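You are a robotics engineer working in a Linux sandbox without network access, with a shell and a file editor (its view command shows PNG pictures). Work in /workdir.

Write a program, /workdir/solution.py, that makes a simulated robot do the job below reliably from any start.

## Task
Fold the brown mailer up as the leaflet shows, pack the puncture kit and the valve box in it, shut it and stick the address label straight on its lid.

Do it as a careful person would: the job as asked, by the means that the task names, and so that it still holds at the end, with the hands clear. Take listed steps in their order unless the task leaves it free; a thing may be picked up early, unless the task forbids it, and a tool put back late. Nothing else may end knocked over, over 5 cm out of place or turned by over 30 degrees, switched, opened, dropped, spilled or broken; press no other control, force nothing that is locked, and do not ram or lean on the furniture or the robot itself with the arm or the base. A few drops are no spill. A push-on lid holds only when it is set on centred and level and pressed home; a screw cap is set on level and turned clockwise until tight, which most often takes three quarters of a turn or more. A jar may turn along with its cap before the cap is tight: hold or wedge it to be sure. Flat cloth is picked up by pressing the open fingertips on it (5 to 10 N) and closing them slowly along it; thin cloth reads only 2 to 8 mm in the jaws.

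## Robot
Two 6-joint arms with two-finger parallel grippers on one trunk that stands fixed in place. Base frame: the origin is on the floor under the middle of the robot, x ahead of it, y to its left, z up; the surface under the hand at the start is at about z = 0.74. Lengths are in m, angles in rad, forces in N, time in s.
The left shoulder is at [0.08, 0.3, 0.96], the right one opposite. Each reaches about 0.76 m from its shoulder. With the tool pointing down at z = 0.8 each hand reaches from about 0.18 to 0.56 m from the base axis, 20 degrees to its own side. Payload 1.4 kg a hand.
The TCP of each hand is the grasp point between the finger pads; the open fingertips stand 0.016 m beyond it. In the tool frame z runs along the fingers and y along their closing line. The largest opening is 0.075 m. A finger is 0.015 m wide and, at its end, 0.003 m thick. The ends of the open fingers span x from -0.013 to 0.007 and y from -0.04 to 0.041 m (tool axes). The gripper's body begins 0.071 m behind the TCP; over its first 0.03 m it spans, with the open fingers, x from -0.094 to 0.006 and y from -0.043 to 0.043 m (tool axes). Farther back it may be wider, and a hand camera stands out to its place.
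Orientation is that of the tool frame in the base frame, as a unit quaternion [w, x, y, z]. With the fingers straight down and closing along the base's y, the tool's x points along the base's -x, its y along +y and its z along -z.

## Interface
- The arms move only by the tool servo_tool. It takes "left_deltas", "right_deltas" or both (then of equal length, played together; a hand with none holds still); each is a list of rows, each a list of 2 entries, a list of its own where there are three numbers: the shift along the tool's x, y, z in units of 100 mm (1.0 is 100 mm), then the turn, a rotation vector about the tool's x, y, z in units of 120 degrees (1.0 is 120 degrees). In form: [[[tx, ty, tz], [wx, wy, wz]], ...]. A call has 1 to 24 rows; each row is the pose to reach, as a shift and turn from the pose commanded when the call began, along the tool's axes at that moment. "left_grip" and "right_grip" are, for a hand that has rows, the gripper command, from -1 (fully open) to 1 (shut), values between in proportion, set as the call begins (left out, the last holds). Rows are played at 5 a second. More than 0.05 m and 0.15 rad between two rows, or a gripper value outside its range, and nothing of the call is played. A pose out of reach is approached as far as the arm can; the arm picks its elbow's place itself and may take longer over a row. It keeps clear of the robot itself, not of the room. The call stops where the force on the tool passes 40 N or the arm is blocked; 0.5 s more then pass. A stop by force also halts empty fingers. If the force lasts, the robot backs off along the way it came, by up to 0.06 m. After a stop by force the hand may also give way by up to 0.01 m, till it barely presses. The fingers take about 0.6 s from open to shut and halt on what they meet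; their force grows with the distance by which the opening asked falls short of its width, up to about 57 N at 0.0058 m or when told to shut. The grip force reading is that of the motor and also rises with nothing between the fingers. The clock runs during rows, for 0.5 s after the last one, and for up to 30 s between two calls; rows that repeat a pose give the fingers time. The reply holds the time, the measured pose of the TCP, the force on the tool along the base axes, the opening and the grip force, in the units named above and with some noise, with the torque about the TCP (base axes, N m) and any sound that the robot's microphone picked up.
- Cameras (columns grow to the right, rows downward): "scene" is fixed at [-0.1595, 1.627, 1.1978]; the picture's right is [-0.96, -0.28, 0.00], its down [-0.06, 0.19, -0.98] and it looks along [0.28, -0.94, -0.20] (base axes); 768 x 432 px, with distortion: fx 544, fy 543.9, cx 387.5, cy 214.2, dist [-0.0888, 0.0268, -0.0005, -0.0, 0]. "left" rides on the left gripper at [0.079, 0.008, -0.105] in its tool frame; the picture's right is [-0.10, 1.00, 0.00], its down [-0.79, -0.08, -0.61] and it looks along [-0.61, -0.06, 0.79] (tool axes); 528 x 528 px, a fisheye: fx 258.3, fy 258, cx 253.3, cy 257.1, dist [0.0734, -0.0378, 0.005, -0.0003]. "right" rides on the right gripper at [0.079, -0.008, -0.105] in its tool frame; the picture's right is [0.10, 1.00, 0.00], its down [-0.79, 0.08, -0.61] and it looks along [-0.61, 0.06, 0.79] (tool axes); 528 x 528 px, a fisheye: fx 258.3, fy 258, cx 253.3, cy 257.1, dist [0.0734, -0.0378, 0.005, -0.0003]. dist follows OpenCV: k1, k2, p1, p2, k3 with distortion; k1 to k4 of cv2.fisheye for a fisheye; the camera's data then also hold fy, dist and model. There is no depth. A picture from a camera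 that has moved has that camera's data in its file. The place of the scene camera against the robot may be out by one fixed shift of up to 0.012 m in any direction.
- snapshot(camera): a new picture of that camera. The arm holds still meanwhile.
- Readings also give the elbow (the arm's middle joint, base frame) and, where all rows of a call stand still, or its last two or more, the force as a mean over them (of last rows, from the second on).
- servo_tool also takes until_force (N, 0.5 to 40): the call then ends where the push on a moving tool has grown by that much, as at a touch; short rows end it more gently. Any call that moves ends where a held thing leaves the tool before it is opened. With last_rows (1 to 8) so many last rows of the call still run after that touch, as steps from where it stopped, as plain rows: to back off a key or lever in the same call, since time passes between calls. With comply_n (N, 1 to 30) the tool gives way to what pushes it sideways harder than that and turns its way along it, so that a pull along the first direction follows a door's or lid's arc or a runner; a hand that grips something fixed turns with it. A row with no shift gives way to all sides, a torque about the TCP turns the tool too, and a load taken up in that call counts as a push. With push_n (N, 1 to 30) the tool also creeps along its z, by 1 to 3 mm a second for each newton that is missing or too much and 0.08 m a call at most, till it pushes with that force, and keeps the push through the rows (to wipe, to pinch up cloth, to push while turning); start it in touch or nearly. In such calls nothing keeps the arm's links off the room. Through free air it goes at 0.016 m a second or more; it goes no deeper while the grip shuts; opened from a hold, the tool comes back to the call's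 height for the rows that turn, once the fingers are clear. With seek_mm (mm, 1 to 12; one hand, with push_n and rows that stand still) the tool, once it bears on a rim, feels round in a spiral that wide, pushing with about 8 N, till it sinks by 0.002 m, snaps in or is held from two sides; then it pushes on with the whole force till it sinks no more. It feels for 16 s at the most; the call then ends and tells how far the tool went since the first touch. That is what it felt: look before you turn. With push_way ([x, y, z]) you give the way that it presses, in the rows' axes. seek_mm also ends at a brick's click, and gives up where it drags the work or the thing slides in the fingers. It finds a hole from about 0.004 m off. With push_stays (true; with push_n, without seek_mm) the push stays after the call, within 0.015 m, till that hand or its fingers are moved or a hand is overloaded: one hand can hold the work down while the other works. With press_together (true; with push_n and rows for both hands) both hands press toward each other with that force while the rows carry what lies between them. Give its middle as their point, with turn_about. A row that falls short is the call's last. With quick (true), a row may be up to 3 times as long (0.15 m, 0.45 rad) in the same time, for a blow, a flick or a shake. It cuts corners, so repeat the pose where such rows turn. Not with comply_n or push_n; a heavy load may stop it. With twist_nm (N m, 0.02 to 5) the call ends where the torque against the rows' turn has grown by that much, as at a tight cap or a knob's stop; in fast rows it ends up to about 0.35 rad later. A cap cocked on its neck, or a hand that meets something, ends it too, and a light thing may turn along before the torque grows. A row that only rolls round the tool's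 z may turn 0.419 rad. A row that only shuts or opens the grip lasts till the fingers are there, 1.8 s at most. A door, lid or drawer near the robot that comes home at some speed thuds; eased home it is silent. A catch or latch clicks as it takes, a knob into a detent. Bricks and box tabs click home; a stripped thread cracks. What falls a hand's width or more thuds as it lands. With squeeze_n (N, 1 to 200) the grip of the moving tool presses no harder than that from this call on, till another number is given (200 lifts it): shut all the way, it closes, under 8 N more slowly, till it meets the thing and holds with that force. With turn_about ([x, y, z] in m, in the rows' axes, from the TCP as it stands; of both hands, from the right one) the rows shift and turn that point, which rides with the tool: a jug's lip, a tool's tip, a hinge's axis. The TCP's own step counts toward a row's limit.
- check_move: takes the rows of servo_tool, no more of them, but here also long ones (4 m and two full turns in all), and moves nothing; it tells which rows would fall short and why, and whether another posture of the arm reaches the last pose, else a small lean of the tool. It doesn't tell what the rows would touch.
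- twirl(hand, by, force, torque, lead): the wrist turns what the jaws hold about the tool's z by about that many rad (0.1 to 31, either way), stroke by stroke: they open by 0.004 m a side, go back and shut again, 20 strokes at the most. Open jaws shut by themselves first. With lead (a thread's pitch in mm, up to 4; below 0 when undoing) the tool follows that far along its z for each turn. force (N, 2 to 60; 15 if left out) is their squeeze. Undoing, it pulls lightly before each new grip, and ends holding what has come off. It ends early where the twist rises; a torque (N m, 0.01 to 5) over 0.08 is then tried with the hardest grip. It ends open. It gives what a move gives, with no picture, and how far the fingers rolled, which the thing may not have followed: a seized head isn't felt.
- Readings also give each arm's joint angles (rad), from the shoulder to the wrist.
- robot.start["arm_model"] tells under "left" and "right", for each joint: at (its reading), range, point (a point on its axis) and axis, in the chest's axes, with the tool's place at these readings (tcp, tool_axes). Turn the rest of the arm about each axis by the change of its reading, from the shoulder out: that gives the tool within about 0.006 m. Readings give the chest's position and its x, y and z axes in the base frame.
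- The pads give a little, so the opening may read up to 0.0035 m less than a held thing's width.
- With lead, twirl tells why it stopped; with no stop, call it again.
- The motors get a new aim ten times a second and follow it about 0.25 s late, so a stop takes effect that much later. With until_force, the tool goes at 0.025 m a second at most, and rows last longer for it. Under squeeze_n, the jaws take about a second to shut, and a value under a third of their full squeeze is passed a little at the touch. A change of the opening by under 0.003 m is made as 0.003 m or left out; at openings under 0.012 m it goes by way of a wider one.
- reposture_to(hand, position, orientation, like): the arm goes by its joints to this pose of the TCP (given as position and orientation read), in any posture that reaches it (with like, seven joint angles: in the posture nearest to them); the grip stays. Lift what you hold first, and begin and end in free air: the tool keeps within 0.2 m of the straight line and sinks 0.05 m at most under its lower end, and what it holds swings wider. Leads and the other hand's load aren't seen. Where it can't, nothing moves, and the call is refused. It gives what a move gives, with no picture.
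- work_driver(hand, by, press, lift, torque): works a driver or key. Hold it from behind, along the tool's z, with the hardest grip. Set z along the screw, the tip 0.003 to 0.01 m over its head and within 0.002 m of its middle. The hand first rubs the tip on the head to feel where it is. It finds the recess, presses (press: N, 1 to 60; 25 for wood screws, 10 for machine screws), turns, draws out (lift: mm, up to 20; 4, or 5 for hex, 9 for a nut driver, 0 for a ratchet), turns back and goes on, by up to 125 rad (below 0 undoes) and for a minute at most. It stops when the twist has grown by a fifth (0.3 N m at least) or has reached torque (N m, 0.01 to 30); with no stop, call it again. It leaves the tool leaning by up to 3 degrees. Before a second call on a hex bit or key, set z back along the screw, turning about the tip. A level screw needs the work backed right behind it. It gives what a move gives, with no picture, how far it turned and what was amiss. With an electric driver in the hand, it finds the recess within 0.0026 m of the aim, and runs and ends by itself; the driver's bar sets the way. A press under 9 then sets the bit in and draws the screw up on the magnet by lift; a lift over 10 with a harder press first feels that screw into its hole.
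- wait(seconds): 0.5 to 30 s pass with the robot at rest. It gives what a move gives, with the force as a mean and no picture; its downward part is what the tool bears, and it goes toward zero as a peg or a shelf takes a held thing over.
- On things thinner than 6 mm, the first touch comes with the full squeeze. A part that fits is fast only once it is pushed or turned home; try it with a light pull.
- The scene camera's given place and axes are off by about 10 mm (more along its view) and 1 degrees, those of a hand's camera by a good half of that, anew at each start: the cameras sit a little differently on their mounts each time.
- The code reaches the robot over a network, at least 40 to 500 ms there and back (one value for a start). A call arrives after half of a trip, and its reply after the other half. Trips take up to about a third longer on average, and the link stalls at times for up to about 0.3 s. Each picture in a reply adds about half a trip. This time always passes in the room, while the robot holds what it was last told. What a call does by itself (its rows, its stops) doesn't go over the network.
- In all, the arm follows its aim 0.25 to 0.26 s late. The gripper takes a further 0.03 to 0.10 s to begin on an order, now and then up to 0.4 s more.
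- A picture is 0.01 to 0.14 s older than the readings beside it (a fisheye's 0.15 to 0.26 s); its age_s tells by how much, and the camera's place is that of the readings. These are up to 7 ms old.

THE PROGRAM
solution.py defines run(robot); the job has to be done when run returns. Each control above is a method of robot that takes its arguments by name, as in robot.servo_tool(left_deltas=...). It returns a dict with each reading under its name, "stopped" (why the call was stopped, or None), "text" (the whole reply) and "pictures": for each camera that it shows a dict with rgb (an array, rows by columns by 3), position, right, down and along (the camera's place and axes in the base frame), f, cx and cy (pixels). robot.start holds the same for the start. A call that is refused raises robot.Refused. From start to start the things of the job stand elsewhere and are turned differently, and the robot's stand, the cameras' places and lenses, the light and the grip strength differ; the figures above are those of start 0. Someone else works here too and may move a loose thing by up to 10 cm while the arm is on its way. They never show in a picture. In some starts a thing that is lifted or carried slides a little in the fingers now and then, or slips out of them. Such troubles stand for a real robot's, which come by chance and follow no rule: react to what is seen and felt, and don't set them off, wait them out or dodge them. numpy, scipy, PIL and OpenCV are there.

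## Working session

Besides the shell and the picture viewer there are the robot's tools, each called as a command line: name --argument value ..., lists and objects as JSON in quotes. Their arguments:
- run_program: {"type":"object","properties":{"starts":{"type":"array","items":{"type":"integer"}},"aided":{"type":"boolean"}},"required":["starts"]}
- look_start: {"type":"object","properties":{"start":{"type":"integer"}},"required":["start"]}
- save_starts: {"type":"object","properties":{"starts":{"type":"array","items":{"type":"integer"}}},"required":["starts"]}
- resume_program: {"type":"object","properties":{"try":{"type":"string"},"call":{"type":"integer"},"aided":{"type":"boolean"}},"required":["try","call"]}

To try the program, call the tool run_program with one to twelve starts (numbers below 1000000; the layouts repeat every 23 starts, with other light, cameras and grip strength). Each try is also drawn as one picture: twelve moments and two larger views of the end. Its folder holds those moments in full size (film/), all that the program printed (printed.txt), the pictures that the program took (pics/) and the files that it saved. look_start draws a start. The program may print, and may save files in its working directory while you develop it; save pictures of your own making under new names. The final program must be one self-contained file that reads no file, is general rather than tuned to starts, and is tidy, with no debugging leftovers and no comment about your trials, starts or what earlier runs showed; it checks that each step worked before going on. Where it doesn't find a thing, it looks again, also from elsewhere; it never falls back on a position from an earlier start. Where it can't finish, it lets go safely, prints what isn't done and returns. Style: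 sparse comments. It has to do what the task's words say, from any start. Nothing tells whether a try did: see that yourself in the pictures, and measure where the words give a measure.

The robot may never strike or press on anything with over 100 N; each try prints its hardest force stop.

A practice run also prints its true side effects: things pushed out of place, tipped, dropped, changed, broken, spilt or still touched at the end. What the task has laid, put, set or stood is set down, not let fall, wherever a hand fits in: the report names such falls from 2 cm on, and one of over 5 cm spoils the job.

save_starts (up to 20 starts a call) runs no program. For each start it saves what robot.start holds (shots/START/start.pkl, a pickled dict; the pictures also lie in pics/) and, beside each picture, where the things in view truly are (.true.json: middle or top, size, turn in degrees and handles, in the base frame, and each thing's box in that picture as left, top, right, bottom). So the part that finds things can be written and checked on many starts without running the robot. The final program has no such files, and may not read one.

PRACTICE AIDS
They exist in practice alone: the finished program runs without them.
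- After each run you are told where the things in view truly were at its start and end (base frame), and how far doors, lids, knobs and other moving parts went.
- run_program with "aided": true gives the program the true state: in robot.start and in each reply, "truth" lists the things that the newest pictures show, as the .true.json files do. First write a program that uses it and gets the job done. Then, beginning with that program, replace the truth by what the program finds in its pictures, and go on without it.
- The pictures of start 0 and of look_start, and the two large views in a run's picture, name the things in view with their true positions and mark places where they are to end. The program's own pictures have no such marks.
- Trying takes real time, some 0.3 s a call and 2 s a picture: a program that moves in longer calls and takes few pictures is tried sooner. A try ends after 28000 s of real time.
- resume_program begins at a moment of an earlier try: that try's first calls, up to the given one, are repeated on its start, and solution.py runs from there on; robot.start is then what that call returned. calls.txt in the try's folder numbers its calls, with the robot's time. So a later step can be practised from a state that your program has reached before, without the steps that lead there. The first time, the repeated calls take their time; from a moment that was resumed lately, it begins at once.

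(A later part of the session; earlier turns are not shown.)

```bash
cd /workdir/dev && cat p2_eyes.py p3_room.py
```

```text
# ---------------------------------------------------------------- cameras

class View:
    """A hand camera's picture, with its fisheye model and pose."""

    def __init__(self, picture):
        self.p = np.array(picture["position"], float)
        self.R = Rotation.from_matrix(np.array([picture[k] for k in ("right", "down", "along")]).T).as_matrix()
        self.f, self.c = vec(picture["f"], picture["fy"]), vec(picture["cx"], picture["cy"])
        self.k = np.array(picture["dist"], float)
        self.rgb = cv2.GaussianBlur(np.asarray(picture["rgb"], np.float32), (0, 0), 0.7)
        self.light = self.rgb.mean(2)
        self.brown = self.rgb[..., 0] - self.rgb[..., 2]

    def stretch(self, angle):
        s = angle * angle
        return 1 + s * (self.k[0] + s * (self.k[1] + s * (self.k[2] + s * self.k[3])))

    def project(self, points):
        X = (points - self.p) @ self.R
        r = np.maximum(np.hypot(X[..., 0], X[..., 1]), 1e-12)
        angle = np.minimum(np.arctan2(r, X[..., 2]), 1.7)
        return X[..., :2] * (angle * self.stretch(angle) / r)[..., None] * self.f + self.c

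    def rays(self, pixels):
        m = (pixels - self.c) / self.f
        d = np.maximum(norm(m), 1e-9)
        angle = d
        for _ in range(6):
            angle = d / self.stretch(angle)
        return np.concatenate([m * (np.sin(angle) / d)[..., None], np.cos(angle)[..., None]], -1) @ self.R.T

    def on_level(self, pixels, z):
        d = self.rays(pixels)
        return self.p + d * ((z - self.p[2]) / np.minimum(d[..., 2], -1e-3))[..., None]

    def inside(self, pixels):
        size = vec(*self.light.shape[::-1])
        return (norm((pixels - self.c) / self.f) < 1.13) & np.all((pixels > 2) & (pixels < size - 3), -1)

    def sample(self, image, pixels):
        return map_coordinates(image, [pixels[..., 1], pixels[..., 0]], order=1)


# ---------------------------------------------------------------- the mailer's shape

CARD = 3.0


def blank_panels():
    """name: (parent, point on the crease, its axis, outline), in mm on the flat blank."""
    def both(half):
        return half + [(-x, y) for x, y in half[::-1]]

    panels = {
        "base": (None, None, None, both([(83.2, -61.5), (83.2, 61.5)])),
        "front": ("base", (0, -61.5), (-1, 0), both([(12, -116.5), (80, -116.5), (80, -61.5)])),
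        "back": ("base", (0, 61.5), (1, 0), both([(80, 61.5), (80, 116.5)])),
        "lid": ("back", (0, 116.5), (1, 0), both([(72.5, 116.5), (72.5, 236.2)])),
        "tuck": ("lid", (0, 236.2), (1, 0), both([(68, 236.2), (68, 266), (62.3, 278.4), (50, 283.8)])),
    }
    ear = [(80, 64), (136.7, 64), (136.7, 100.5), (111, 112.8), (80, 114.8)]
    sides = {
        "front_ear": ("front", 80, [(x, -y) for x, y in ear[::-1]]),
        "back_ear": ("back", 80, ear),
        "outer": ("base", 83.2, [(83.2, -61.5), (138.3, -61.5), (138.3, 61.5), (83.2, 61.5)]),
        "top": ("outer", 138.3, [(138.3, -59.5), (145.1, -59.2), (145.1, 59.2), (138.3, 59.5)]),
        "inner": ("top", 145.1, [(145.1, -59.2), (198.6, -56.5), (198.6, 56.5), (145.1, 59.2)]),
        "wing": ("lid", 72, [(72, 120), (82, 124), (94, 132.3), (106.8, 149), (117.8, 170), (118, 213), (72, 229.3)]),
    }
    for s, end in ((1, "_r"), (-1, "_l")):
        for name, (parent, x, outline) in sides.items():
            panels[name + end] = (parent + end * (parent in sides), (s * x, 0), (0, -s),
                                  [(s * x, y) for x, y in outline[::s]])
    return panels


PANELS = blank_panels()
NAMES = list(PANELS)
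INDEX = {name: k for k, name in enumerate(NAMES)}
STATE = 2 + len(NAMES)
PARENT = [INDEX.get(PANELS[name][0]) for name in NAMES]
OUTLINES = [np.array(PANELS[name][3]) * MM for name in NAMES]
MOVES_WITH = np.eye(len(NAMES), dtype=bool)
for _k, _parent in enumerate(PARENT[1:], 1):
    MOVES_WITH[_k] |= MOVES_WITH[_parent]
SLOTS = [vec(x, y, 0) * MM for x in (-77.6, 77.6) for y in (-31.5, 31.5)]


def edge_samples():
    panel, points, outward = [], [], []
    for k, outline in enumerate(OUTLINES):
        for a, b in zip(outline, np.roll(outline, -1, 0)):
            notch = NAMES[k] == "front" and abs(a[0] + b[0]) < MM and abs(a[0]) < 20 * MM
            count = 0 if notch else int(norm(b - a) / (5 * MM))
            for t in (np.arange(count) + 0.5) / max(count, 1):
                panel.append(k)
                points.append([*(a + t * (b - a)), 0])
                outward.append(unit(vec(b[1] - a[1], a[0] - b[0], 0)))
    return np.array(panel), np.array(points), np.array(outward)


EDGE_PANEL, EDGE_POINT, EDGE_OUT = edge_samples()


class Shape:
    """The mailer at state (x, y, yaw, crease angles[, tilt about the back crease]): a pose for the mid-plane of each panel."""

    def __init__(self, state):
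        self.state = state
        self.R, self.t = [rz(state[2])], [vec(state[0], state[1], TABLE + CARD / 2 * MM)]
        self.pivot, self.axis = [self.t[0]], [UP]
        if len(state) > STATE:
            hinge, flat = vec(*PANELS["back"][1], 0) * MM, self.R[0]
            self.R[0] = flat @ rx(-state[STATE])
            self.t[0] = self.t[0] + (flat - self.R[0]) @ hinge
        for k, name in enumerate(NAMES[1:], 1):
            R, t = self.R[PARENT[k]], self.t[PARENT[k]]
            point, axis = vec(*PANELS[name][1], 0) * MM, vec(*PANELS[name][2], 0)
            turned = R @ rot(axis * state[2 + k])
            self.R.append(turned)
            self.t.append(t + R @ point - turned @ point)
            self.pivot.append(t + R @ point)
            self.axis.append(R @ axis)
        self.R, self.t, self.pivot, self.axis = map(np.array, (self.R, self.t, self.pivot, self.axis))

    def at(self, name, x, y, z=0.0):
        return self.t[INDEX[name]] + self.R[INDEX[name]] @ vec(x, y, z) * MM

    def first_hit(self, origin, rays):
        """Distance to, and number of, the first panel on each ray (-1 for none)."""
        best, which = np.full(len(rays), np.inf), np.full(len(rays), -1)
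        for k, outline in enumerate(OUTLINES):
            o, d = (origin - self.t[k]) @ self.R[k], rays @ self.R[k]
            reach = -o[2] / np.where(np.abs(d[:, 2]) < 1e-9, 1e-9, d[:, 2])
            hit = o[:2] + reach[:, None] * d[:, :2]
            along = np.roll(outline, -1, 0) - outline
            normal = np.c_[along[:, 1], -along[:, 0]]
            ok = (reach > 0) & (reach < best) & np.all(hit @ normal.T <= (outline * normal).sum(1) + 1e-12, 1)
            best[ok], which[ok] = reach[ok], k
        return best, which

    def edges(self, view):
        """Visible edge points: sample numbers, places, pixels, outward image normals, and the panel behind."""
        R = self.R[EDGE_PANEL]
        points = np.einsum("nij,nj->ni", R, EDGE_POINT) + self.t[EDGE_PANEL]
        out, up = np.einsum("nij,nj->ni", R, EDGE_OUT), R[:, :, 2]
        sight = unit(points - view.p)
        across = unit(np.cross(np.cross(out, up), sight))
        across *= np.where((across * out).sum(1) < 0, -1, 1)[:, None]
        reach, _ = self.first_hit(view.p, sight)
        seen = reach > norm(points - view.p) - 4 * MM
        points = points + up * np.sign((across * up).sum(1))[:, None] * CARD / 2 * MM
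        pixels = view.project(points)
        along = view.project(points + np.cross(out, up) * MM) - pixels
        normal = unit(np.c_[along[:, 1], -along[:, 0]])
        normal *= np.sign(((view.project(points + across * MM) - pixels) * normal).sum(1))[:, None]
        k = np.flatnonzero(seen & view.inside(pixels) & (norm(along) > 0.2))
        behind = self.first_hit(view.p, view.rays(pixels[k] + 2 * normal[k]))[1]
        further = self.first_hit(view.p, view.rays(pixels[k] + 7 * normal[k]))[1]
        return k, points[k], pixels[k], normal[k], np.where(behind < 0, further, behind)

    def motion(self, points, panels):
        """How points on the given panels move with the state."""
        swing = np.cross(self.axis[None], points[:, None] - self.pivot[None]) * MOVES_WITH[panels][..., None]
        return np.concatenate([np.broadcast_to(np.eye(3)[:2], (len(points), 2, 3)), swing], 1)


# ---------------------------------------------------------------- estimating

CAL = len(CAL_MEAN)
PLAY_SD = vec(1.5, 1.5, 1.5, 2.5, 2.5, 4) * 1e-3


def peak(score, steps):
    """Sub-step place and height of each row's maximum."""
    rows, k = np.arange(len(score)), np.clip(score.argmax(1), 1, score.shape[1] - 2)
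    a, b, c = score[rows, k - 1], score[rows, k], score[rows, k + 1]
    return steps[k] + (steps[1] - steps[0]) * np.clip((a - c) / np.minimum(2 * (a - 2 * b + c), -1e-6), -1, 1), b


class Eyes:
    """One Gaussian belief over the mailer's state and both arms' calibration, refined by every picture."""

    def __init__(self, body):
        self.body = body
        self.x = np.r_[np.zeros(STATE), CAL_MEAN, CAL_MEAN]
        self.P = np.diag(np.r_[np.full(STATE, 1e-4), CAL_SD, CAL_SD] ** 2)

    rocked = False

    @property
    def shape(self):
        return Shape(np.r_[self.x[:STATE], self.x[2 + INDEX["back"]]] if self.rocked else self.x[:STATE])

    def cal_slice(self, arm):
        start = STATE + CAL * (arm.side < 0)
        return slice(start, start + CAL)

    def doubt(self, k, sd, value=None):
        self.P[k, :] = self.P[:, k] = 0
        self.P[k, k] = sd ** 2
        if value is not None:
            self.x[k] = value

    def expect(self, sd=8, **angles):
        for name, angle in angles.items():
            self.doubt(2 + INDEX[name], rad(sd), None if angle is None else rad(angle))

    def moved(self, shift=3 * MM, turn=2, pose=(None,) * 3):
        for k, sd in enumerate((shift, shift, rad(turn))):
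            self.doubt(k, sd, pose[k])

    def angle(self, name):
        return deg(self.x[2 + INDEX[name]])

    def view(self, arm, picture=None):
        view = View(picture or self.body.robot.snapshot(camera=arm.name)["pictures"][arm.name])
        R = view.R @ arm.mount[1].T
        view.arm, view.way, view.gap, view.load = arm, arm.way.copy(), arm.gap, arm.load
        view.q = inverse(arm.side, view.p - R @ arm.mount[0], R)
        view.p, view.R = self.camera(view, arm.cal, np.zeros(6))
        return view

    def camera(self, view, cal, play):
        arm = view.arm
        tip, R = forward(arm.side, view.q + arm.slack(view.q, view.way, cal) - FLEX * view.load + play)
        return tip + R @ (arm.mount[0] + cal[18:21]), R @ rot(cal[21:24]) @ arm.mount[1]

    def camera_motion(self, view):
        """How the camera shifts and turns with the calibration and with the joints' play."""
        points, axes = joint_axes(view.arm.side, view.q)
        joints = np.c_[np.cross(axes, view.p - points), axes].T
        R, none = view.R @ view.arm.mount[1].T, np.zeros((3, 3))
        sag = gravity_torque(view.arm.side, view.q)
        return np.hstack([joints, -joints * sag, -joints * view.way, np.vstack([R, none]), np.vstack([none, R])]), joints

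    def outline_matches(self, view, shape, reach):
        """Points of the outline against the background, and the pixels where the picture has them."""
        k, points, pixels, normal, behind = shape.edges(view)
        free = behind < 0
        k, points, pixels, normal = k[free], points[free], pixels[free], normal[free]
        steps = np.arange(-reach - 3, reach + 3.1, 0.5)
        line = pixels[:, None] + normal[:, None] * steps[None, :, None]
        brown, light = view.sample(view.brown, line), view.sample(view.light, line)
        tint = brown / (light + 8)
        card = (tint[:, :-12] > 0.3) & (light[:, :-12] > 45) & (tint[:, 12:] < 0.6 * tint[:, :-12])
        score = np.where(card & (light[:, 12:] > 0.45 * light[:, :-12]), brown[:, 4:-8] - brown[:, 8:-4], 0)
        offset, height = peak(score * np.exp(-0.5 * (steps[6:-6] / (1.5 * reach)) ** 2), steps[6:-6])
        ok = height > 8
        return EDGE_PANEL[k][ok], points[ok], normal[ok], (pixels + normal * offset[:, None])[ok]

    def fit(self, views, reaches=(12, 8, 5, 3, 3)):
        """Refine the belief so that the model's edges lie on those in the views."""
        n = len(self.x)
        prior = np.r_[self.x, np.zeros(6 * len(views))]
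        info = np.diag(np.r_[np.zeros(n), np.tile(PLAY_SD ** -2, len(views))])
        info[:n, :n] = np.linalg.inv(self.P)
        x = prior.copy()

        def place(i, view):
            view.p, view.R = self.camera(view, x[self.cal_slice(view.arm)], x[n + 6 * i:n + 6 * i + 6])

        for reach in reaches:
            shape, found = Shape(x[:STATE]), []
            for i, view in enumerate(views):
                place(i, view)
                panels, points, normal, target = self.outline_matches(view, shape, reach)
                found.append((panels, np.einsum("nji,nj->ni", shape.R[panels], points - shape.t[panels]), normal, target))
            for _ in range(3):
                shape, H, g, errors = Shape(x[:STATE]), info.copy(), info @ (x - prior), []
                for i, (view, (panels, local, normal, target)) in enumerate(zip(views, found)):
                    place(i, view)
                    points = np.einsum("nij,nj->ni", shape.R[panels], local) + shape.t[panels]
                    error = ((view.project(points) - target) * normal).sum(1)
                    slope = np.stack([((view.project(points + d) - target) * normal).sum(1) - error
                                      for d in np.eye(3) * 1e-5], 1) / 1e-5
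                    by_camera = -np.c_[slope, np.cross(points - view.p, slope)]
                    by_cal, by_play = self.camera_motion(view)
                    J = np.zeros((len(points), len(x)))
                    J[:, :STATE] = np.einsum("nkj,nj->nk", shape.motion(points, panels), slope)
                    J[:, self.cal_slice(view.arm)] = by_camera @ by_cal
                    J[:, n + 6 * i:n + 6 * i + 6] = by_camera @ by_play
                    scale = np.hypot(reach / 5, 0.4 * MM * norm(slope))
                    weight = 1 / (1 + (error / scale) ** 2) / (2 * scale) ** 2
                    H += J.T @ (J * weight[:, None])
                    g += J.T @ (weight * error)
                    errors.append(error / scale)
                x -= np.linalg.solve(H, g)
        for i, view in enumerate(views):
            place(i, view)
        self.x, self.P = x[:n], np.linalg.inv(H)[:n, :n]
        for arm in self.body.arms:
            self.body.rebase(arm, self.x[self.cal_slice(arm)].copy())
        return int((np.abs(np.concatenate(errors)) < 1.5).sum())


# ---------------------------------------------------------------- keeping clear

# Balls (x, y, z, radius) in mm from the fingertip, in the tool's axes.
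FINGER_BALLS = vec((0, 2, -4, 4), (0, 3, -15, 6), (-10, 3, -22, 6), (-2, 6, -32, 8), (-20, 5, -36, 7), (-4, 10, -50, 10),
                   (-22, 9, -52, 9), (-40, 6, -50, 8), (-6, 13, -72, 13), (-30, 13, -72, 13), (-55, 10, -70, 11),
                   (-72, 8, -72, 9), (-87, 6, -76, 7))
BODY_BALLS = vec(*[(x, y, -102, 16) for x in (-79, -56, -32, -9) for y in (-28, 0, 28)],
                 (0, 0, -141, 11), (30, 0, -139, 13), (60, 0, -137, 14), (91, 0, -135, 22),
                 (-44, 0, -135, 29), (-44, 0, -160, 29), (-44, 0, -185, 29))
RADII = np.r_[FINGER_BALLS[:, 3], FINGER_BALLS[:, 3], BODY_BALLS[:, 3], 31, 31, 30, 40, [38] * 5, 50, 30, 20] * MM
FINGERS = 2 * len(FINGER_BALLS)
LINK = np.arange(len(RADII)) >= FINGERS + len(BODY_BALLS) - 4
# The robot keeps its own links farther apart than it does its hands.
KEEP_OFF = np.r_[0.009 * LINK[:-3], 0.02, 0.025, 0.03]
WIDE = 0.075


def hand_balls(tip, R, gap):
    finger = FINGER_BALLS[:, :3] * MM
    local = np.vstack([finger, finger * vec(1, -1, 1), BODY_BALLS[:, :3] * MM])
    local = local + np.multiply.outer(gap, np.outer(np.repeat([0.5, -0.5, 0], [len(finger)] * 2 + [len(BODY_BALLS)]), (0, 1, 0)))
    return tip[..., None, :] + local @ np.swapaxes(R, -1, -2)


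def balls(side, q, gap):
    """Centres of the balls that cover a hand and its forearm."""
    points, axes, R = chain(side, q)
    shoulder, elbow, knuckle, wrist = (points[..., k, None, :] for k in (1, 2, 3, 4))
    motor = wrist + side * axes[..., 4, None, :] * vec([0.04], [0.068]) + 0.1 * (knuckle - wrist)
    bow = np.cross(axes[..., 2, None, :], elbow - knuckle) * vec(0, 0.03, 0.06, 0.06, 0.06, 0.04, 0)[:, None]
    return np.concatenate([hand_balls(points[..., 5, :] + R @ HAND, R, gap), motor, (wrist + knuckle) / 2,
                           knuckle + (elbow - knuckle) * np.linspace(0, 1, 7)[:, None] + bow,
                           elbow + (shoulder - elbow) * vec([0.25], [0.5])], -2)


class Block:
    """An upright box."""

    def __init__(self, x, y, yaw, size, floor=TABLE):
        self.centre, self.yaw, self.half = vec(x, y, floor + size[2] / 2), yaw, vec(*size) / 2

    def distance(self, points):
        return norm(np.maximum(np.abs((points - self.centre) @ rz(self.yaw)) - self.half, 0))

    def outline(self):
        steps = np.linspace(-1, 1, 7)
        edge = np.array([(x, y, 0) for x in steps for y in steps if max(abs(x), abs(y)) == 1])
        return self.centre + (edge * self.half) @ rz(-self.yaw)


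SHELF = Block(0, 0, 0, (0.3, 0.84, 0.063), 0.83)


def beyond_outline(k, points):
    along = unit(np.roll(OUTLINES[k], -1, 0) - OUTLINES[k])
    normal = np.c_[along[:, 1], -along[:, 0]]
    return (points @ normal.T - (OUTLINES[k] * normal).sum(1)).max(-1)


def card_distance(shape, points, without=()):
    best = np.full(points.shape[:-1], np.inf)
    for k, name in enumerate(NAMES):
        if name not in without:
            local = (points - shape.t[k]) @ shape.R[k]
            best = np.minimum(best, np.hypot(np.maximum(beyond_outline(k, local[..., :2]), 0), local[..., 2]))
    return best - CARD / 2 * MM


def apart(a, b):
    """Least room between two arms' balls; b may hold several poses."""
    pad = RADII + KEEP_OFF
    b = b.reshape(-1, 3)
    squares = (a * a).sum(-1)[..., None] + (b * b).sum(-1) - 2 * a @ b.T
    return (np.sqrt(np.maximum(squares, 0)) - pad[:, None] - np.resize(pad, len(b))).min((-1, -2))


class Room:
    """What the arms must stay clear of, and ways round it."""

    def __init__(self, body, eyes):
        self.body, self.eyes = body, eyes
        self.blocks = {}
        self.table = vec((0.2, -0.45), (0.75, 0.5))

    def on_table(self, points):
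        """How far the points are inside the part of the table that is known to be clear."""
        return np.minimum(points[..., :2] - self.table[0], self.table[1] - points[..., :2]).min(-1)

    def other(self, arm):
        return self.body.arms[arm.side > 0]

    def standing(self, arm):
        return balls(arm.side, np.array([inverse(arm.side, *pose) for pose in (arm.aim, arm.command)]), arm.gap)

    def free(self, centres, without=()):
        """Room between the balls and everything but the mailer, the other arm and, for fingers, the table."""
        room = SHELF.distance(centres) - 0.012
        room[..., FINGERS:] = np.minimum(room, centres[..., 2] - TABLE)[..., FINGERS:]
        room[..., 0] = np.minimum(room[..., 0], self.on_table(centres[..., 0, :]) + 0.02 + 10 * np.maximum(centres[..., 0, 2] - TABLE - 8 * MM, 0))
        for name, block in self.blocks.items():
            if name not in without:
                room = np.minimum(room, block.distance(centres))
        return (room - RADII).min(-1)

    def clearance(self, arm, q, gap, without=()):
        centres = balls(arm.side, q, gap)
        near = np.minimum(card_distance(self.eyes.shape, centres, without), centres[..., 2] - TABLE) - RADII
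        return np.minimum.reduce([near.min(-1), self.free(centres, without), apart(centres, self.standing(self.other(arm)))])

    def home(self, arm):
        return vec(0.27, 0.34 * arm.side, 0.97), DOWN

    def route(self, arm, goal, gap, without=(), margin=0.018):
        """Joint angles along a short way to the goal that keeps clear; it may be tight only near its ends."""
        side, poses = arm.side, [arm.aim, goal, self.home(arm)]
        for (tip, R), length in product(poses[:2], (0.03, 0.07, 0.13, 0.22)):
            back = unit((foot(side) - tip) * vec(1, 1, 0))
            for way in (UP, -R[:, 2], unit(UP + back), unit(UP - self.eyes.shape.R[0][:, 1])):
                poses.append((tip + length * way, R))
            poses.append((tip + length * UP + 0.3 * length * back, tool(deg(np.arctan2(-back[1], -back[0])), 25)))
        nodes = np.array([inverse(side, *pose) for pose in poses])
        nodes = np.vstack([nodes[:2], nodes[2:][leeway(nodes[2:]) > 0.03]])
        ends = balls(side, nodes[:2], gap)
        tight = self.clearance(arm, nodes[:2], gap, without) - 1.5 * MM
        marks = balls(side, nodes, gap)[:, [0, FINGERS - 1, FINGERS + 15, -12]]
        lengths = norm(marks[:, None] - marks[None]).max(-1) + 0.02 * norm(nodes[:, None] - nodes[None])

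        def steps(i, j):
            return nodes[i] + np.linspace(0, 1, int(lengths[i, j] / 0.008) + 2)[1:, None] * (nodes[j] - nodes[i])

        def lack(i, j):
            q = steps(i, j)
            gone = norm(balls(side, q, gap)[:, None, :FINGERS] - ends[None, :, :FINGERS]).max(-1)
            needed = np.minimum(margin, (tight + 0.12 * gone).min(1))
            return max(0, (needed - self.clearance(arm, q, gap, without)).max())

        queue, reached = [(0, 0, False, [0])], set()
        while True:
            _, cost, checked, way = heappop(queue)
            if way[-1] in reached:
                continue
            if not checked and len(way) > 1:
                cost += 100 * lack(*way[-2:])
                heappush(queue, (cost + lengths[way[-1], 1], cost, True, way))
                continue
            if way[-1] == 1:
                log("   route", way, "cost %.2f" % cost, "tight", tight * 1e3)  # DEV
                return np.vstack([steps(i, j) for i, j in zip(way, way[1:])])
            reached.add(way[-1])
            for j in set(range(len(nodes))) - reached:
                onward = cost + lengths[way[-1], j] + 0.02
                heappush(queue, (onward + lengths[j, 1], onward, False, way + [j]))

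    def go(self, arm, tip, R, gap=None, without=(), speed=0.14):
        """Take the hand to a pose through free air, opening it to gap on the way."""
        gap = arm.gap if gap is None else gap
        way = self.route(arm, (tip, R), gap, without)
        self.body.play({arm: list(zip(*forward(arm.side, way)))}, speed, {arm: 1 - 2 * gap / WIDE})
```

```bash
cd /workdir/dev && cat p4_plan.py p5_steps.py
```

```text
# ---------------------------------------------------------------- choosing how to do a step

# A fingertip pose in the mailer's frame, with the jaws' gap and the force to exert.
Key = namedtuple("Key", "tip R gap push")
Plan = namedtuple("Plan", "score arm way seat")
TILTS = np.array([tool(*a) for a in product(range(0, 360, 30), (-20, 0, 20, 40), (-45, -30, -15, 0, 15, 30, 45))])
TURNS = np.arccos(np.clip((np.einsum("aij,bij->ab", TILTS, TILTS) - 1) / 2, -1, 1))
ENOUGH = 0.02


def stacked(keys):
    return Key(*map(np.array, zip(*keys)))


def pick(keys, index):
    return Key(*(a[index] for a in keys))


def placed(key, pose):
    """The key's fingertip pose in the room, for a mailer at pose (x, y, yaw)."""
    turn = rz(pose[..., 2])
    return apply(turn, key.tip) + pose[..., :3] * vec(1, 1, 0) + TABLE * UP, turn @ key.R


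def stylus(point, R, push=(0, 0, 0)):
    """The shut fingers with their lowest corner at point (mm)."""
    corner = vec(-6 * np.tanh(20 * R[2, 0]), 0, 0)
    return Key((vec(*point) - R @ corner) * MM, R, 0.0, wrench(push))


def bent(state, **angles):
    state = state.copy()
    for name, angle in angles.items():
        state[2 + INDEX[name]] = rad(angle)
    return state


def local_shape(state):
    return Shape(np.r_[0, 0, 0, state[3:]])


def from_card(centres, states, without=(), skip=0):
    """Room between balls in the mailer's frame and the card in any of the states; skip leaves the fingertips out."""
    keep = np.flatnonzero((np.arange(centres.shape[-2]) >= FINGERS) | (np.arange(centres.shape[-2]) % (FINGERS // 2) >= skip))
    points = centres[..., keep, :] + TABLE * UP
    near = np.min([card_distance(local_shape(state), points, without) for state in states], 0)
    return (np.minimum(near, points[..., 2] - TABLE) - RADII[keep]).min(-1)


def ease_at(room, arm, keys, pose):
    """The room that an arm has at the keys, and the balls that it fills; those of its links as they are commanded."""
    q = inverse(arm.side, *placed(keys, pose))
    told = q + joint_loads(arm.side, q, keys.push @ rz(-pose[..., 2])) * (1 / STIFFNESS + FLEX)
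    centres, as_told = balls(arm.side, q, keys.gap), balls(arm.side, told, keys.gap)
    ease = np.minimum.reduce([0.1 * leeway(q), 0.1 * leeway(told) + 0.01, room.free(centres),
                              (SHELF.distance(as_told) - 0.012 - RADII).min(-1)])
    return ease, np.where(LINK[:, None], as_told, centres)


def links_from_card(centres, state, pose):
    return (card_distance(Shape(np.r_[pose[:3], state[3:]]), centres[..., LINK, :]) - RADII[LINK]).min(-1)


class Step:
    """One piece of work: the ways to go about it, the keys of each, and where the other hand may hold the mailer."""
    seats, press = None, 0

    def offer(self, ways, keys, states, merit, choices=60):
        """Keep the ways for which the mailer itself leaves most room; each key goes with a state of the mailer."""
        best = np.argsort(-merit)[:choices]
        best = best[merit[best] > 0]
        self.ways, self.keys, self.states, self.merit = [ways[k] for k in best], pick(keys, best), states, merit[best]

    def held_at(self, points, press):
        seats = stacked([stylus((*point, CARD), R, -press * UP) for point in points for R in TILTS])
        room = from_card(hand_balls(*seats[:3]), self.states, skip=3)
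        self.seats, self.seat_room = pick(seats, room > 3 * MM), 2 * room[room > 3 * MM]

    def survey(self, room, poses):
        """The working hand's room at each of many poses of the mailer."""
        best, keys = np.zeros(len(poses)), pick(self.keys, slice(24))
        for arm in room.body.arms:
            ease = 0.1 * leeway(inverse(arm.side, *placed(keys, poses[:, None, None]))).min(-1)
            for k in range(len(keys.tip)):
                hope = np.minimum(ease[:, k], min(2 * self.merit[k], 1.5 * ENOUGH))
                i = np.flatnonzero(hope > best + MM)
                free = ease_at(room, arm, pick(keys, k), poses[i, None])[0].min(-1, initial=1)
                best[i] = np.maximum(best[i], np.minimum(hope[i], free))
        return best

    def seats_for(self, room, arm, pose):
        ease, centres = ease_at(room, arm, self.seats, pose)
        ease = np.minimum(ease, self.seat_room)
        some = np.argsort(-ease)[:250]
        links = [links_from_card(centres[some], state, pose) for state in self.states[::2]]
        return some, np.min([ease[some]] + links, 0), centres[some]

    def ease(self, room, arm, keys, pose):
        ease, centres = ease_at(room, arm, keys, pose)
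        links = [links_from_card(centres[:, k], state, pose) for k, state in enumerate(self.states)]
        return np.minimum(ease, np.transpose(links)), centres

    def candidates(self, room, arm, pose):
        ease, centres = self.ease(room, arm, self.keys, pose)
        return [(min(e, ENOUGH, m) + 0.1 * (min(e, 0.05) + m), arm, *rest)
                for e, m, *rest in zip(ease.min(1), self.merit, self.ways, centres)]

    def best(self, room, pose):
        found = [way for arm in room.body.arms for way in self.candidates(room, arm, pose)]
        best, seats = Plan(-1, None, None, None), {}
        for score, arm, k, worker in sorted(found, key=lambda f: -f[0])[:10]:
            seat = None
            if self.seats and score > best.score:
                if arm not in seats:
                    seats[arm] = self.seats_for(room, room.other(arm), pose)
                some, ease, centres = seats[arm]
                ease = np.min([ease] + [apart(centres, pose) for pose in worker], 0)
                seat = pick(self.seats, some[ease.argmax()])
                score = min(score, min(ease.max(), ENOUGH) + 0.2 * ease.max())
            if score > best.score:
                best = Plan(score, arm, k, seat)
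        return best


# ---------------------------------------------------------------- where to put the mailer

GRID = np.stack(np.meshgrid(np.arange(0.26, 0.63, 0.015), np.arange(-0.24, 0.34, 0.015), rad(np.arange(-180, 180, 7.5)),
                            indexing="ij"), -1)
CORNERS = vec(*product((-0.083, 0.083), (-0.062, 0.062), [0]))


def wrap(angle):
    return (angle + np.pi) % (2 * np.pi) - np.pi


def between(a, b, count):
    step = b - a
    step[2] = wrap(step[2])
    return a + np.linspace(0, 1, count)[:, None] * step


def travel(a, b):
    return norm((b - a)[..., :2]) + 0.15 * np.abs(wrap((b - a)[..., 2]))


class Floor:
    """The poses to which the mailer, folded as it is, can be slid without meeting anything."""

    def __init__(self, room, state):
        self.room, self.start = room, state[:3]
        shape, cell = Shape(np.r_[0, 0, 0, state[3:]]), 2 * MM
        outside = np.ones((400, 400), np.uint8)
        for R, t, outline in zip(shape.R, shape.t, OUTLINES):
            cv2.fillConvexPoly(outside, np.int32(np.round((outline @ R[:2, :2].T + t[:2]) / cell + 200)), 0)
        self.field, self.cell = cv2.distanceTransform(outside, cv2.DIST_L2, 5) * cell, cell
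        self.least = min(0.014, self.clearance(self.start) - 2 * MM)
        self.poses = np.vstack([GRID.reshape(-1, 3), self.start])
        clear = self.clearance(self.poses)
        index = np.arange(len(self.poses) - 1).reshape(GRID.shape[:3])
        near = np.flatnonzero(travel(self.start, self.poses) < 0.03)
        pairs = [(index[1:], index[:-1]), (index[:, 1:], index[:, :-1]), (index, np.roll(index, 1, 2)),
                 (near, np.full_like(near, len(self.poses) - 1))]
        a, b = (np.concatenate([pair[k].ravel() for pair in pairs]) for k in (0, 1))
        tight = np.minimum(clear[a], clear[b])
        a, b, tight = (v[tight > self.least] for v in (a, b, tight))
        cost = (travel(self.poses[a], self.poses[b]) + 1e-6) * (1 + 200 * np.maximum(0.025 - tight, 0))
        self.cost, self.before = dijkstra(coo_matrix((cost, (a, b)), (len(clear),) * 2), False, len(clear) - 1, True)
        self.cost[clear < 0.014] = np.inf

    def clearance(self, poses):
        points = np.vstack([block.outline() for block in self.room.blocks.values()] + [vec(0.1, 0, 0)])
        local = (points - poses[..., None, :]) @ rz(poses[..., 2])
        cells = np.clip(np.round(local[..., :2] / self.cell + 200).astype(int), 0, 399)
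        feet = CORNERS @ rz(-poses[..., 2]) + poses[..., None, :]
        return np.minimum(self.field[cells[..., 1], cells[..., 0]].min(-1), self.room.on_table(feet).min(-1) + 0.015)

    def next_stop(self, goal, most):
        """The farthest pose on the way to the goal that one straight slide reaches."""
        way = [goal]
        while self.before[way[-1]] >= 0:
            way.append(self.before[way[-1]])
        least = min(self.clearance(self.poses[way]).min(), 0.02) - 3 * MM
        for pose in self.poses[way[:-1]]:
            if travel(self.start, pose) <= most and self.clearance(between(self.start, pose, 15)).min() > least:
                return pose
        return self.poses[way[-2]]

    def place_for(self, options, later=()):
        """The nearest pose at which a step has room, preferably one that suits the later steps too."""
        spots = np.flatnonzero(np.isfinite(self.cost[:-1]) & (np.indices(GRID.shape[:3]).reshape(3, -1) % 2 == 0).all(0))
        poses = self.poses[spots]
        lack = 2 * ENOUGH - options.survey(self.room, poses)
        cost = self.cost[spots] + 40 * lack
        some = np.argsort(cost)[:250]
        for other in later:
            cost[some] += 10 * np.clip(ENOUGH - other.survey(self.room, poses[some]), 0, ENOUGH)
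        best = -1, None
        for k in some[np.argsort(cost[some])[:25]]:
            best = max(best, (options.best(self.room, poses[k]).score, spots[k]))
            if best[0] > ENOUGH:
                break
        return best


PRESS_POINTS = {"base": [(x, y) for x in (-65, 65) for y in (-42, 42)], "front": [(-45, -92), (45, -92)],
                "back": [(-45, 90), (45, 90)], "lid": [(x, y) for x in (-52, 52) for y in (150, 212)],
                "outer_l": [(-115, -35), (-115, 35)], "outer_r": [(115, -35), (115, 35)],
                "inner_l": [(-175, 0)], "inner_r": [(175, 0)]}


def sliders(room, state, goal):
    """A fingertip of each hand on the flat card, to slide it to the goal: their room, and their keys."""
    flat = [name for name in PRESS_POINTS if (np.abs(state[3:][MOVES_WITH[INDEX[name]][1:]]) < rad(12)).all()]
    keys = stacked([stylus((*point, CARD), R, -5 * UP) for name in flat for point in PRESS_POINTS[name] for R in TILTS[TILTS[:, 2, 2] < -0.8]])
    merit = 2 * from_card(hand_balls(*keys[:3]), [state], skip=3)
    poses, found = between(state[:3], goal, 3), []
    for arm in room.body.arms:
        ease, centres = ease_at(room, arm, Key(*(a[:, None] for a in keys)), poses)
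        ease = np.minimum(ease.min(1), np.minimum(merit, 0.035)) - 0.02 * keys.R[:, 2, 2] - 0.02
        order = np.argsort(-ease)
        point = order // (TILTS[:, 2, 2] < -0.8).sum()
        some = np.concatenate([order[point == p][:3] for p in np.unique(point)])
        found.append((some, ease[some], centres[some]))
    (a, ease_a, left), (b, ease_b, right) = found
    lever = norm(keys.tip[a][:, None] - keys.tip[b])
    score = np.minimum(np.minimum.outer(ease_a, ease_b), (lever - 0.13) / 2)
    for j in range(len(b)):
        score[:, j] = np.min([score[:, j]] + [apart(left[:, k], right[j, k]) for k in range(3)], 0)
    i, j = np.unravel_index((score - 0.02 * lever).argmax(), score.shape)
    return score[i, j], [Key(*(v[k] for v in keys)) for k in (a[i], b[j])]


# ---------------------------------------------------------------- the steps

def polar(angle):
    return vec(np.cos(rad(angle)), np.sin(rad(angle)))


def chain_end(hinge, lengths, bends):
    """Where a row of panels ends, on its outer face, and the last one's slope; seen along the creases."""
    slopes = np.cumsum(bends)
    return vec(hinge, CARD / 2) + polar(slopes) @ lengths + CARD / 2 * polar(slopes[-1] - 90), slopes[-1]


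class Side:
    """Poses for work at one side of the mailer: the jaws close along u, which runs outward; lengths in mm."""

    def __init__(self, out, flip, along, pitch):
        self.turn, self.flip, self.along, self.pitch = rz(rad(out)), flip, along, pitch

    def key(self, u, z, lean, gap=0, push=(0, 0), finger=1):
        """The end of the outer finger (or, with -1, the inner) at (u, z), the hand leaning outward."""
        R = self.turn @ tool(90 * self.flip, self.pitch, lean * self.flip)
        corner = R @ vec(6 * np.sign(self.pitch), -finger * self.flip * gap / 2, 0) * MM
        tip = self.turn @ vec(u, self.along, z) * MM - corner
        return Key(tip, R, gap * MM, wrench(self.turn @ vec(push[0], 0, push[1]), corner))

    def behind(self, end, lean, force, depth=11, gap=0):
        """The fingers behind a panel's end: its edge bears on their side until their end bears on it."""
        edge, slope = end
        slope = max(slope, 90 - lean + (0 if gap else 9))
        point = edge - depth * polar(slope) + (0 if gap else 2.5) * polar(slope - 90)
        return self.key(*point, lean, gap, force * polar(slope + 90))

    def astride(self, outer, inner, push=(0, 0)):
        """The two fingertips at the given places."""
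        span = vec(*inner) - outer
        return self.key(*inner, deg(np.arctan2(span[1], -span[0])), norm(span), push, -1)


def sides(out, alongs, pitches=(-20, -10, 0, 10, 20, 30)):
    return [Side(out, *way) for way in product((1, -1), alongs, pitches)]


def slack(key):
    return key._replace(push=SLACK)


def with_parts(name):
    return [part for part in NAMES if MOVES_WITH[INDEX[part], INDEX[name]]]


class Prise(Step):
    """One fingertip stands on the card while the other, squeezing a flat panel's edge, swings it up till the crease sets."""

    def __init__(self, state, name, out, hinge, length, alongs, angle):
        self.name, self.hinge, self.length, self.angle = name, hinge, length, angle
        self.rest = max(0, deg(state[2 + INDEX[name]]))
        ways = sides(out, alongs, (-10, 0, 10, 20))
        keys = stacked([stacked(self.path(way)[1::3]) for way in ways])
        room = 8 * MM + 2 * from_card(hand_balls(*keys[:3]), [state], with_parts(name), skip=6).min(-1)
        self.offer(ways, keys, [state] * 4, np.minimum(room, ENOUGH) - 1e-4 * np.abs([way.pitch for way in ways]))

    def path(self, way):
        foot = vec(self.hinge + self.length * np.cos(rad(self.rest)) - 70, CARD)
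        key = partial(way.key, lean=2.4, gap=75, finger=-1)
        drop = self.length * np.sin(rad(self.rest))
        keys = [key(foot[0], 13 + drop), key(*foot), key(*foot)._replace(push=wrench(-10 * UP)), key(*foot, push=(0, -28))]
        keys[-1].push[1] *= 0.75
        for angle in np.linspace(self.rest, self.angle, 7):
            span = vec(self.hinge, 0) + self.length * polar(angle) - foot
            lean = np.arcsin(drop / norm(span)) - np.arctan2(span[1], span[0])
            keys.append(way.key(*foot, deg(lean), np.sqrt(span @ span - drop ** 2), (-6, -28), -1))
        return keys

    def do(self, job, arm, way):
        keys = self.path(way)
        job.approach(arm, keys[0])
        job.follow(arm, keys[1:4], 0.02)
        job.follow(arm, keys[3:4], 0.02, 1, squeeze_n=16, rest=6)
        for part in (keys[4:7], keys[7:9], keys[9:]): job.follow(arm, part, 0.01, 1)
        peek()
        job.follow(arm, [keys[-1]._replace(push=keys[-1].push / 3)], 0.02, -1, squeeze_n=200)
        job.leave(arm)


def finger_skin():
    """Points on a finger, from the end of its gripping face; y runs toward its back."""
    up = np.arange(0, 57, 2.0)
    back, thick = np.interp(up, (0, 22, 36, 56), (5, 16, 27, 56)), np.interp(up, (0, 16, 32, 56), (3, 5.5, 10, 20))
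    return np.vstack([np.c_[x, y, -up] for x, share in ((6 + 0 * up, 1), (3 - back / 2, 1), (-back, 0.6)) for y in (0 * up, share * thick)]) * MM


SKIN = finger_skin()


def spring_back(angle):
    return 0.6 * (angle - 12)


def easiest_paths(ease, turning):
    """For each tilt at the middle key: the cost of the easiest run of tilts through all keys, and that run."""
    cost, middle = np.exp(-np.maximum(ease, -0.05) / 0.006), ease.shape[1] // 2
    total, runs = cost[:, middle].copy(), [np.arange(len(ease))]
    for columns in (range(middle), range(ease.shape[1] - 1, middle, -1)):
        so_far, came = 0, []
        for k in columns:
            options = so_far + cost[:, k] + turning
            came.append(options.argmin(1))
            so_far = options.min(1)
        total += so_far
        runs.reverse()
        for step in came[::-1]:
            runs.append(step[runs[-1]])
    return total, np.transpose(runs)


class Fold(Step):
    """A fingertip pushes a panel round its crease from behind. A route lists (angle, x, y, force), with places on the flat blank."""

    def __init__(self, state, name, touched, routes, seats, press, gap=0.0, dwell=6):
        self.name, self.touched, self.gap, self.dwell = name, touched, gap, dwell
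        self.angles = np.linspace(deg(state[2 + INDEX[name]]), routes[0][-1][0], 8)
        self.states = [self.bent(state, angle) for angle in self.angles]
        usable = np.abs(TILTS[:, 2, 1]) > (0.3 if gap else -1)
        turns, self.tilts = TURNS[usable][:, usable], TILTS[usable]
        self.turning = np.where(turns < rad(37), 0.08 * turns, 1e6)
        self.routes = [self.follow(np.transpose([np.interp(self.angles, *np.transpose(route)[[0, k]]) for k in (1, 2, 3)]))
                       for route in routes]
        self.held_at(seats, press)

    def bent(self, state, angle):
        return bent(state, **{self.name: angle})

    def leading(self, state, lead):
        return 1 + lead

    def touch(self, shape, point, normal):
        """Where the pushing finger's end is when it bears on the card at or beside the point, and by how much it leads the rest."""
        R = self.tilts
        lower = -np.sign(R[:, 2, 1] + 1e-9)[:, None] * R[..., 1]
        skin = SKIN[:, :1] * R[:, None, :, 0] + SKIN[:, 1:2] * lower[:, None] + SKIN[:, 2:] * R[:, None, :, 2]
        if not self.gap:
            skin = np.concatenate([skin, skin - 2 * SKIN[:, 1:2] * lower[:, None]], 1)
        upper = np.resize(SKIN[:, 2], skin.shape[1]) < -0.02
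        end, lead, some = np.tile(point, (len(R), 1)), np.zeros(len(R)), np.arange(len(R))
        for share in (0.8, 0.8, 0.8, 1):
            depth = np.full(skin[some].shape[:2], -0.03)
            for k in map(INDEX.get, self.touched):
                local = (end[some, None] + skin[some] - shape.t[k]) @ shape.R[k]
                depth = np.maximum(depth, np.where(beyond_outline(k, local[..., :2]) < 0, local[..., 2] + CARD / 2 * MM, -1))
            sunk = np.maximum(depth.max(1), -6 * MM)
            end[some] -= sunk[:, None] * normal
            lead[some] = depth[:, ~upper].max(1) - depth[:, upper].max(1)
            lack = np.maximum(TABLE - end[some, 2] - skin[some, :, 2].min(1), 0)
            end[some] += (share * lack / R[some, 2, 2])[:, None] * R[some, :, 2]
            some = some[lack > 0]
        return end, lower, lead

    def follow(self, marks):
        """For each tilt of the hand: keys that just touch the card, how well they do, and the way in."""
        R, keys, merit, gap = self.tilts, [], [], np.full(len(self.tilts), self.gap)
        for state, (x, y, force) in zip(self.states, marks):
            shape = local_shape(state)
            k = min(map(INDEX.get, self.touched), key=lambda k: beyond_outline(k, vec(x, y) * MM))
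            point, normal = shape.at(NAMES[k], x, y), shape.R[k][:, 2]
            end, lower, lead = self.touch(shape, point, normal)
            tip = end - self.gap / 2 * lower - TABLE * UP
            slant = np.minimum(R[..., 2] @ normal, 0)
            push = force * (1 + slant ** 2)[:, None] * unit(normal - slant[:, None] * R[..., 2])
            keys.append(Key(tip, R, gap, np.stack([push, np.cross(self.gap / 2 * lower, push)], 1)))
            centres = hand_balls(tip, R, gap)
            body = card_distance(shape, centres[:, FINGERS:] + TABLE * UP) - RADII[FINGERS:centres.shape[1]]
            overlap = -beyond_outline(k, ((end - shape.t[k]) @ shape.R[k])[:, :2])
            merit.append(np.min([8 * MM + 2 * from_card(centres, [state], self.touched, skip=3), 4 * MM + 2 * body.min(1),
                                 0.1 * (slant + 0.95), 8 * MM + 3 * overlap,
                                 0.05 + (end - point) @ normal, self.leading(state, lead)], 0))
            if len(keys) == 1:
                away = tip - 0.012 * (R[..., 2] + normal)
                away[:, 2] = np.maximum(away[:, 2], np.minimum(tip[:, 2] + 8 * MM, 0.025))
        return Key(*(np.swapaxes(a, 0, 1) for a in stacked(keys))), np.transpose(merit), away

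    def candidates(self, room, arm, pose):
        found, columns = [], np.arange(len(self.states))
        for keys, merit, away in self.routes:
            ease, centres = self.ease(room, arm, keys, pose)
            ease = np.minimum(ease, merit)
            cost, runs = easiest_paths(np.minimum(ease, 0.03), self.turning)
            for run in runs[np.argsort(cost)[:8]]:
                least = ease[run, columns].min()
                found.append((min(least, ENOUGH) + 0.2 * least - 5e-4 * self.turning[run[1:], run[:-1]].sum() / 0.08,
                              arm, (pick(keys, (run, columns)), away[run[0]]), centres[run, columns]))
        return found

    def do(self, job, arm, way):
        keys = [pick(way[0], k) for k in range(len(self.states))]
        outside = slack(keys[0])._replace(tip=way[1])
        low = self.gap and keys[0].tip[2] < 0.02
        job.approach(arm, outside)
        if low:
            job.follow(arm, [outside._replace(tip=np.r_[outside.tip[:2], keys[0].tip[2]], push=wrench(-UP))], 0.02)
        job.follow(arm, [keys[0]._replace(push=keys[0].push / 2 - wrench(2 * UP * low))], 0.02)
        job.bear(arm, keys[1:])
        job.dwell(self.dwell)
        job.follow(arm, [slack(key) for key, angle in zip(keys, self.angles) if angle > spring_back(self.angles[-1]) - 20][::-1], 0.08)
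        job.leave(arm, -0.04 * arm.aim[1][:, 2])


class Tilt(Fold):
    """With the back wall held down, the base is swung up: that opens the way to get behind the wall."""

    def bent(self, state, angle):
        return np.r_[bent(state, back=angle), rad(angle)]


class Ear(Fold):
    """An ear is pushed low down and with the very fingertip, or its wall would bend instead."""

    def __init__(self, state, name):
        self.wall = NAMES[PARENT[INDEX[name]]]
        x, y = 123 * (1 if name.endswith("_r") else -1), 75 * (1 if self.wall == "back" else -1)
        super().__init__(state, name, [name], [[(0, x, y, 1), (158, x, y, 1.5)]], list(product((-45, -20, 0, 20, 45), (-30, 0, 25))), 12, dwell=3)

    def bent(self, state, angle):
        return bent(state, **{self.name: angle, self.wall: min(90, deg(state[2 + INDEX[self.wall]]) + 6 * np.cos(rad(angle)))})

    def leading(self, state, lead):
        return np.maximum(0.012 + 2 * lead, 0.009 + 0.2 * lead) + 0.04 * np.sin(state[2 + INDEX[self.name]]) ** 4


class Roll(Step):
    """The side is swung up by its end; the jaws then open astride it, turn the inner wall down and pinch it home."""

    def __init__(self, state, end):
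        self.name, sign = "inner" + end, 1 if end == "_r" else -1
        ways = sides(90 - 90 * sign, (-10, 0, 10))
        keys = stacked([stacked(self.under(way)[1:2] + self.rise(way)[2::2] + self.over(way)[4::2]) for way in ways])
        touched = [name + end for name in ("outer", "top", "inner", "front_ear", "back_ear")]
        room = 8 * MM + 2 * from_card(hand_balls(*keys[:3]), [state], touched, skip=6).min(-1)
        states = [bent(state, **{"outer" + end: a, "top" + end: b, "inner" + end: b}) for a, b in (
            (0, 8), (30, 13), (70, 13), (92, 25), (92, 32), (92, 52), (92, 72), (90, 90))]
        self.offer(ways, keys, states, np.minimum(room, ENOUGH) - 1e-4 * np.abs([way.pitch for way in ways]))
        self.held_at(product((-20 * sign, -40 * sign, -55 * sign), (-30, 0, 30)), 16)

    def under(self, way):
        return [way.key(211, 10, 38), way.key(206, 1, 38), way.key(195, 1, 38, 0, (-1.5, -1))]

    def rise(self, way):
        return [way.behind(chain_end(83.2, (55.1, 6.8, 53.5), (a, bend, bend)), 42, force, 14)
                for a, bend, force in ((5, 8, 1), (15, 12, 2), (30, 13, 2), (50, 13, 2), (70, 13, 2), (90, 14, 3), (93, 25, 4))]

    def over(self, way):
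        def inner(bend, r):
            return chain_end(83.2, (55.1, 6.8, r), (92, bend / 2, bend / 2))[0]

        opening = [way.key(*inner(50 + gap / 8, 41), 46, gap, 4 * polar(235), -1) for gap in (12, 24, 36, 47)]
        return opening + [way.astride((88, z), inner(bend, r), force * polar(180 + bend)) for z, bend, r, force in (
            (49, 65, 40, 4), (47, 85, 40, 4), (44, 105, 40, 4), (36, 125, 38, 3), (26, 143, 38, 2), (21, 158, 38, 0))] + [
            way.key(85, 19, 0, 10)]

    def do(self, job, arm, way):
        job.approach(arm, self.under(way)[0])
        job.follow(arm, self.under(way)[1:], 0.02)
        for key in self.rise(way): job.follow(arm, [key], 0.05)
        peek()
        for key in self.over(way): job.follow(arm, [key], 0.04)
        peek(); job.eyes.view(arm)
        job.follow(arm, self.over(way)[-1:], 0.04, 1, squeeze_n=25, rest=5)
        job.follow(arm, [way.key(92, 19, 0, 24)], 0.04, squeeze_n=200)
        job.leave(arm, 50 * MM * UP)
```

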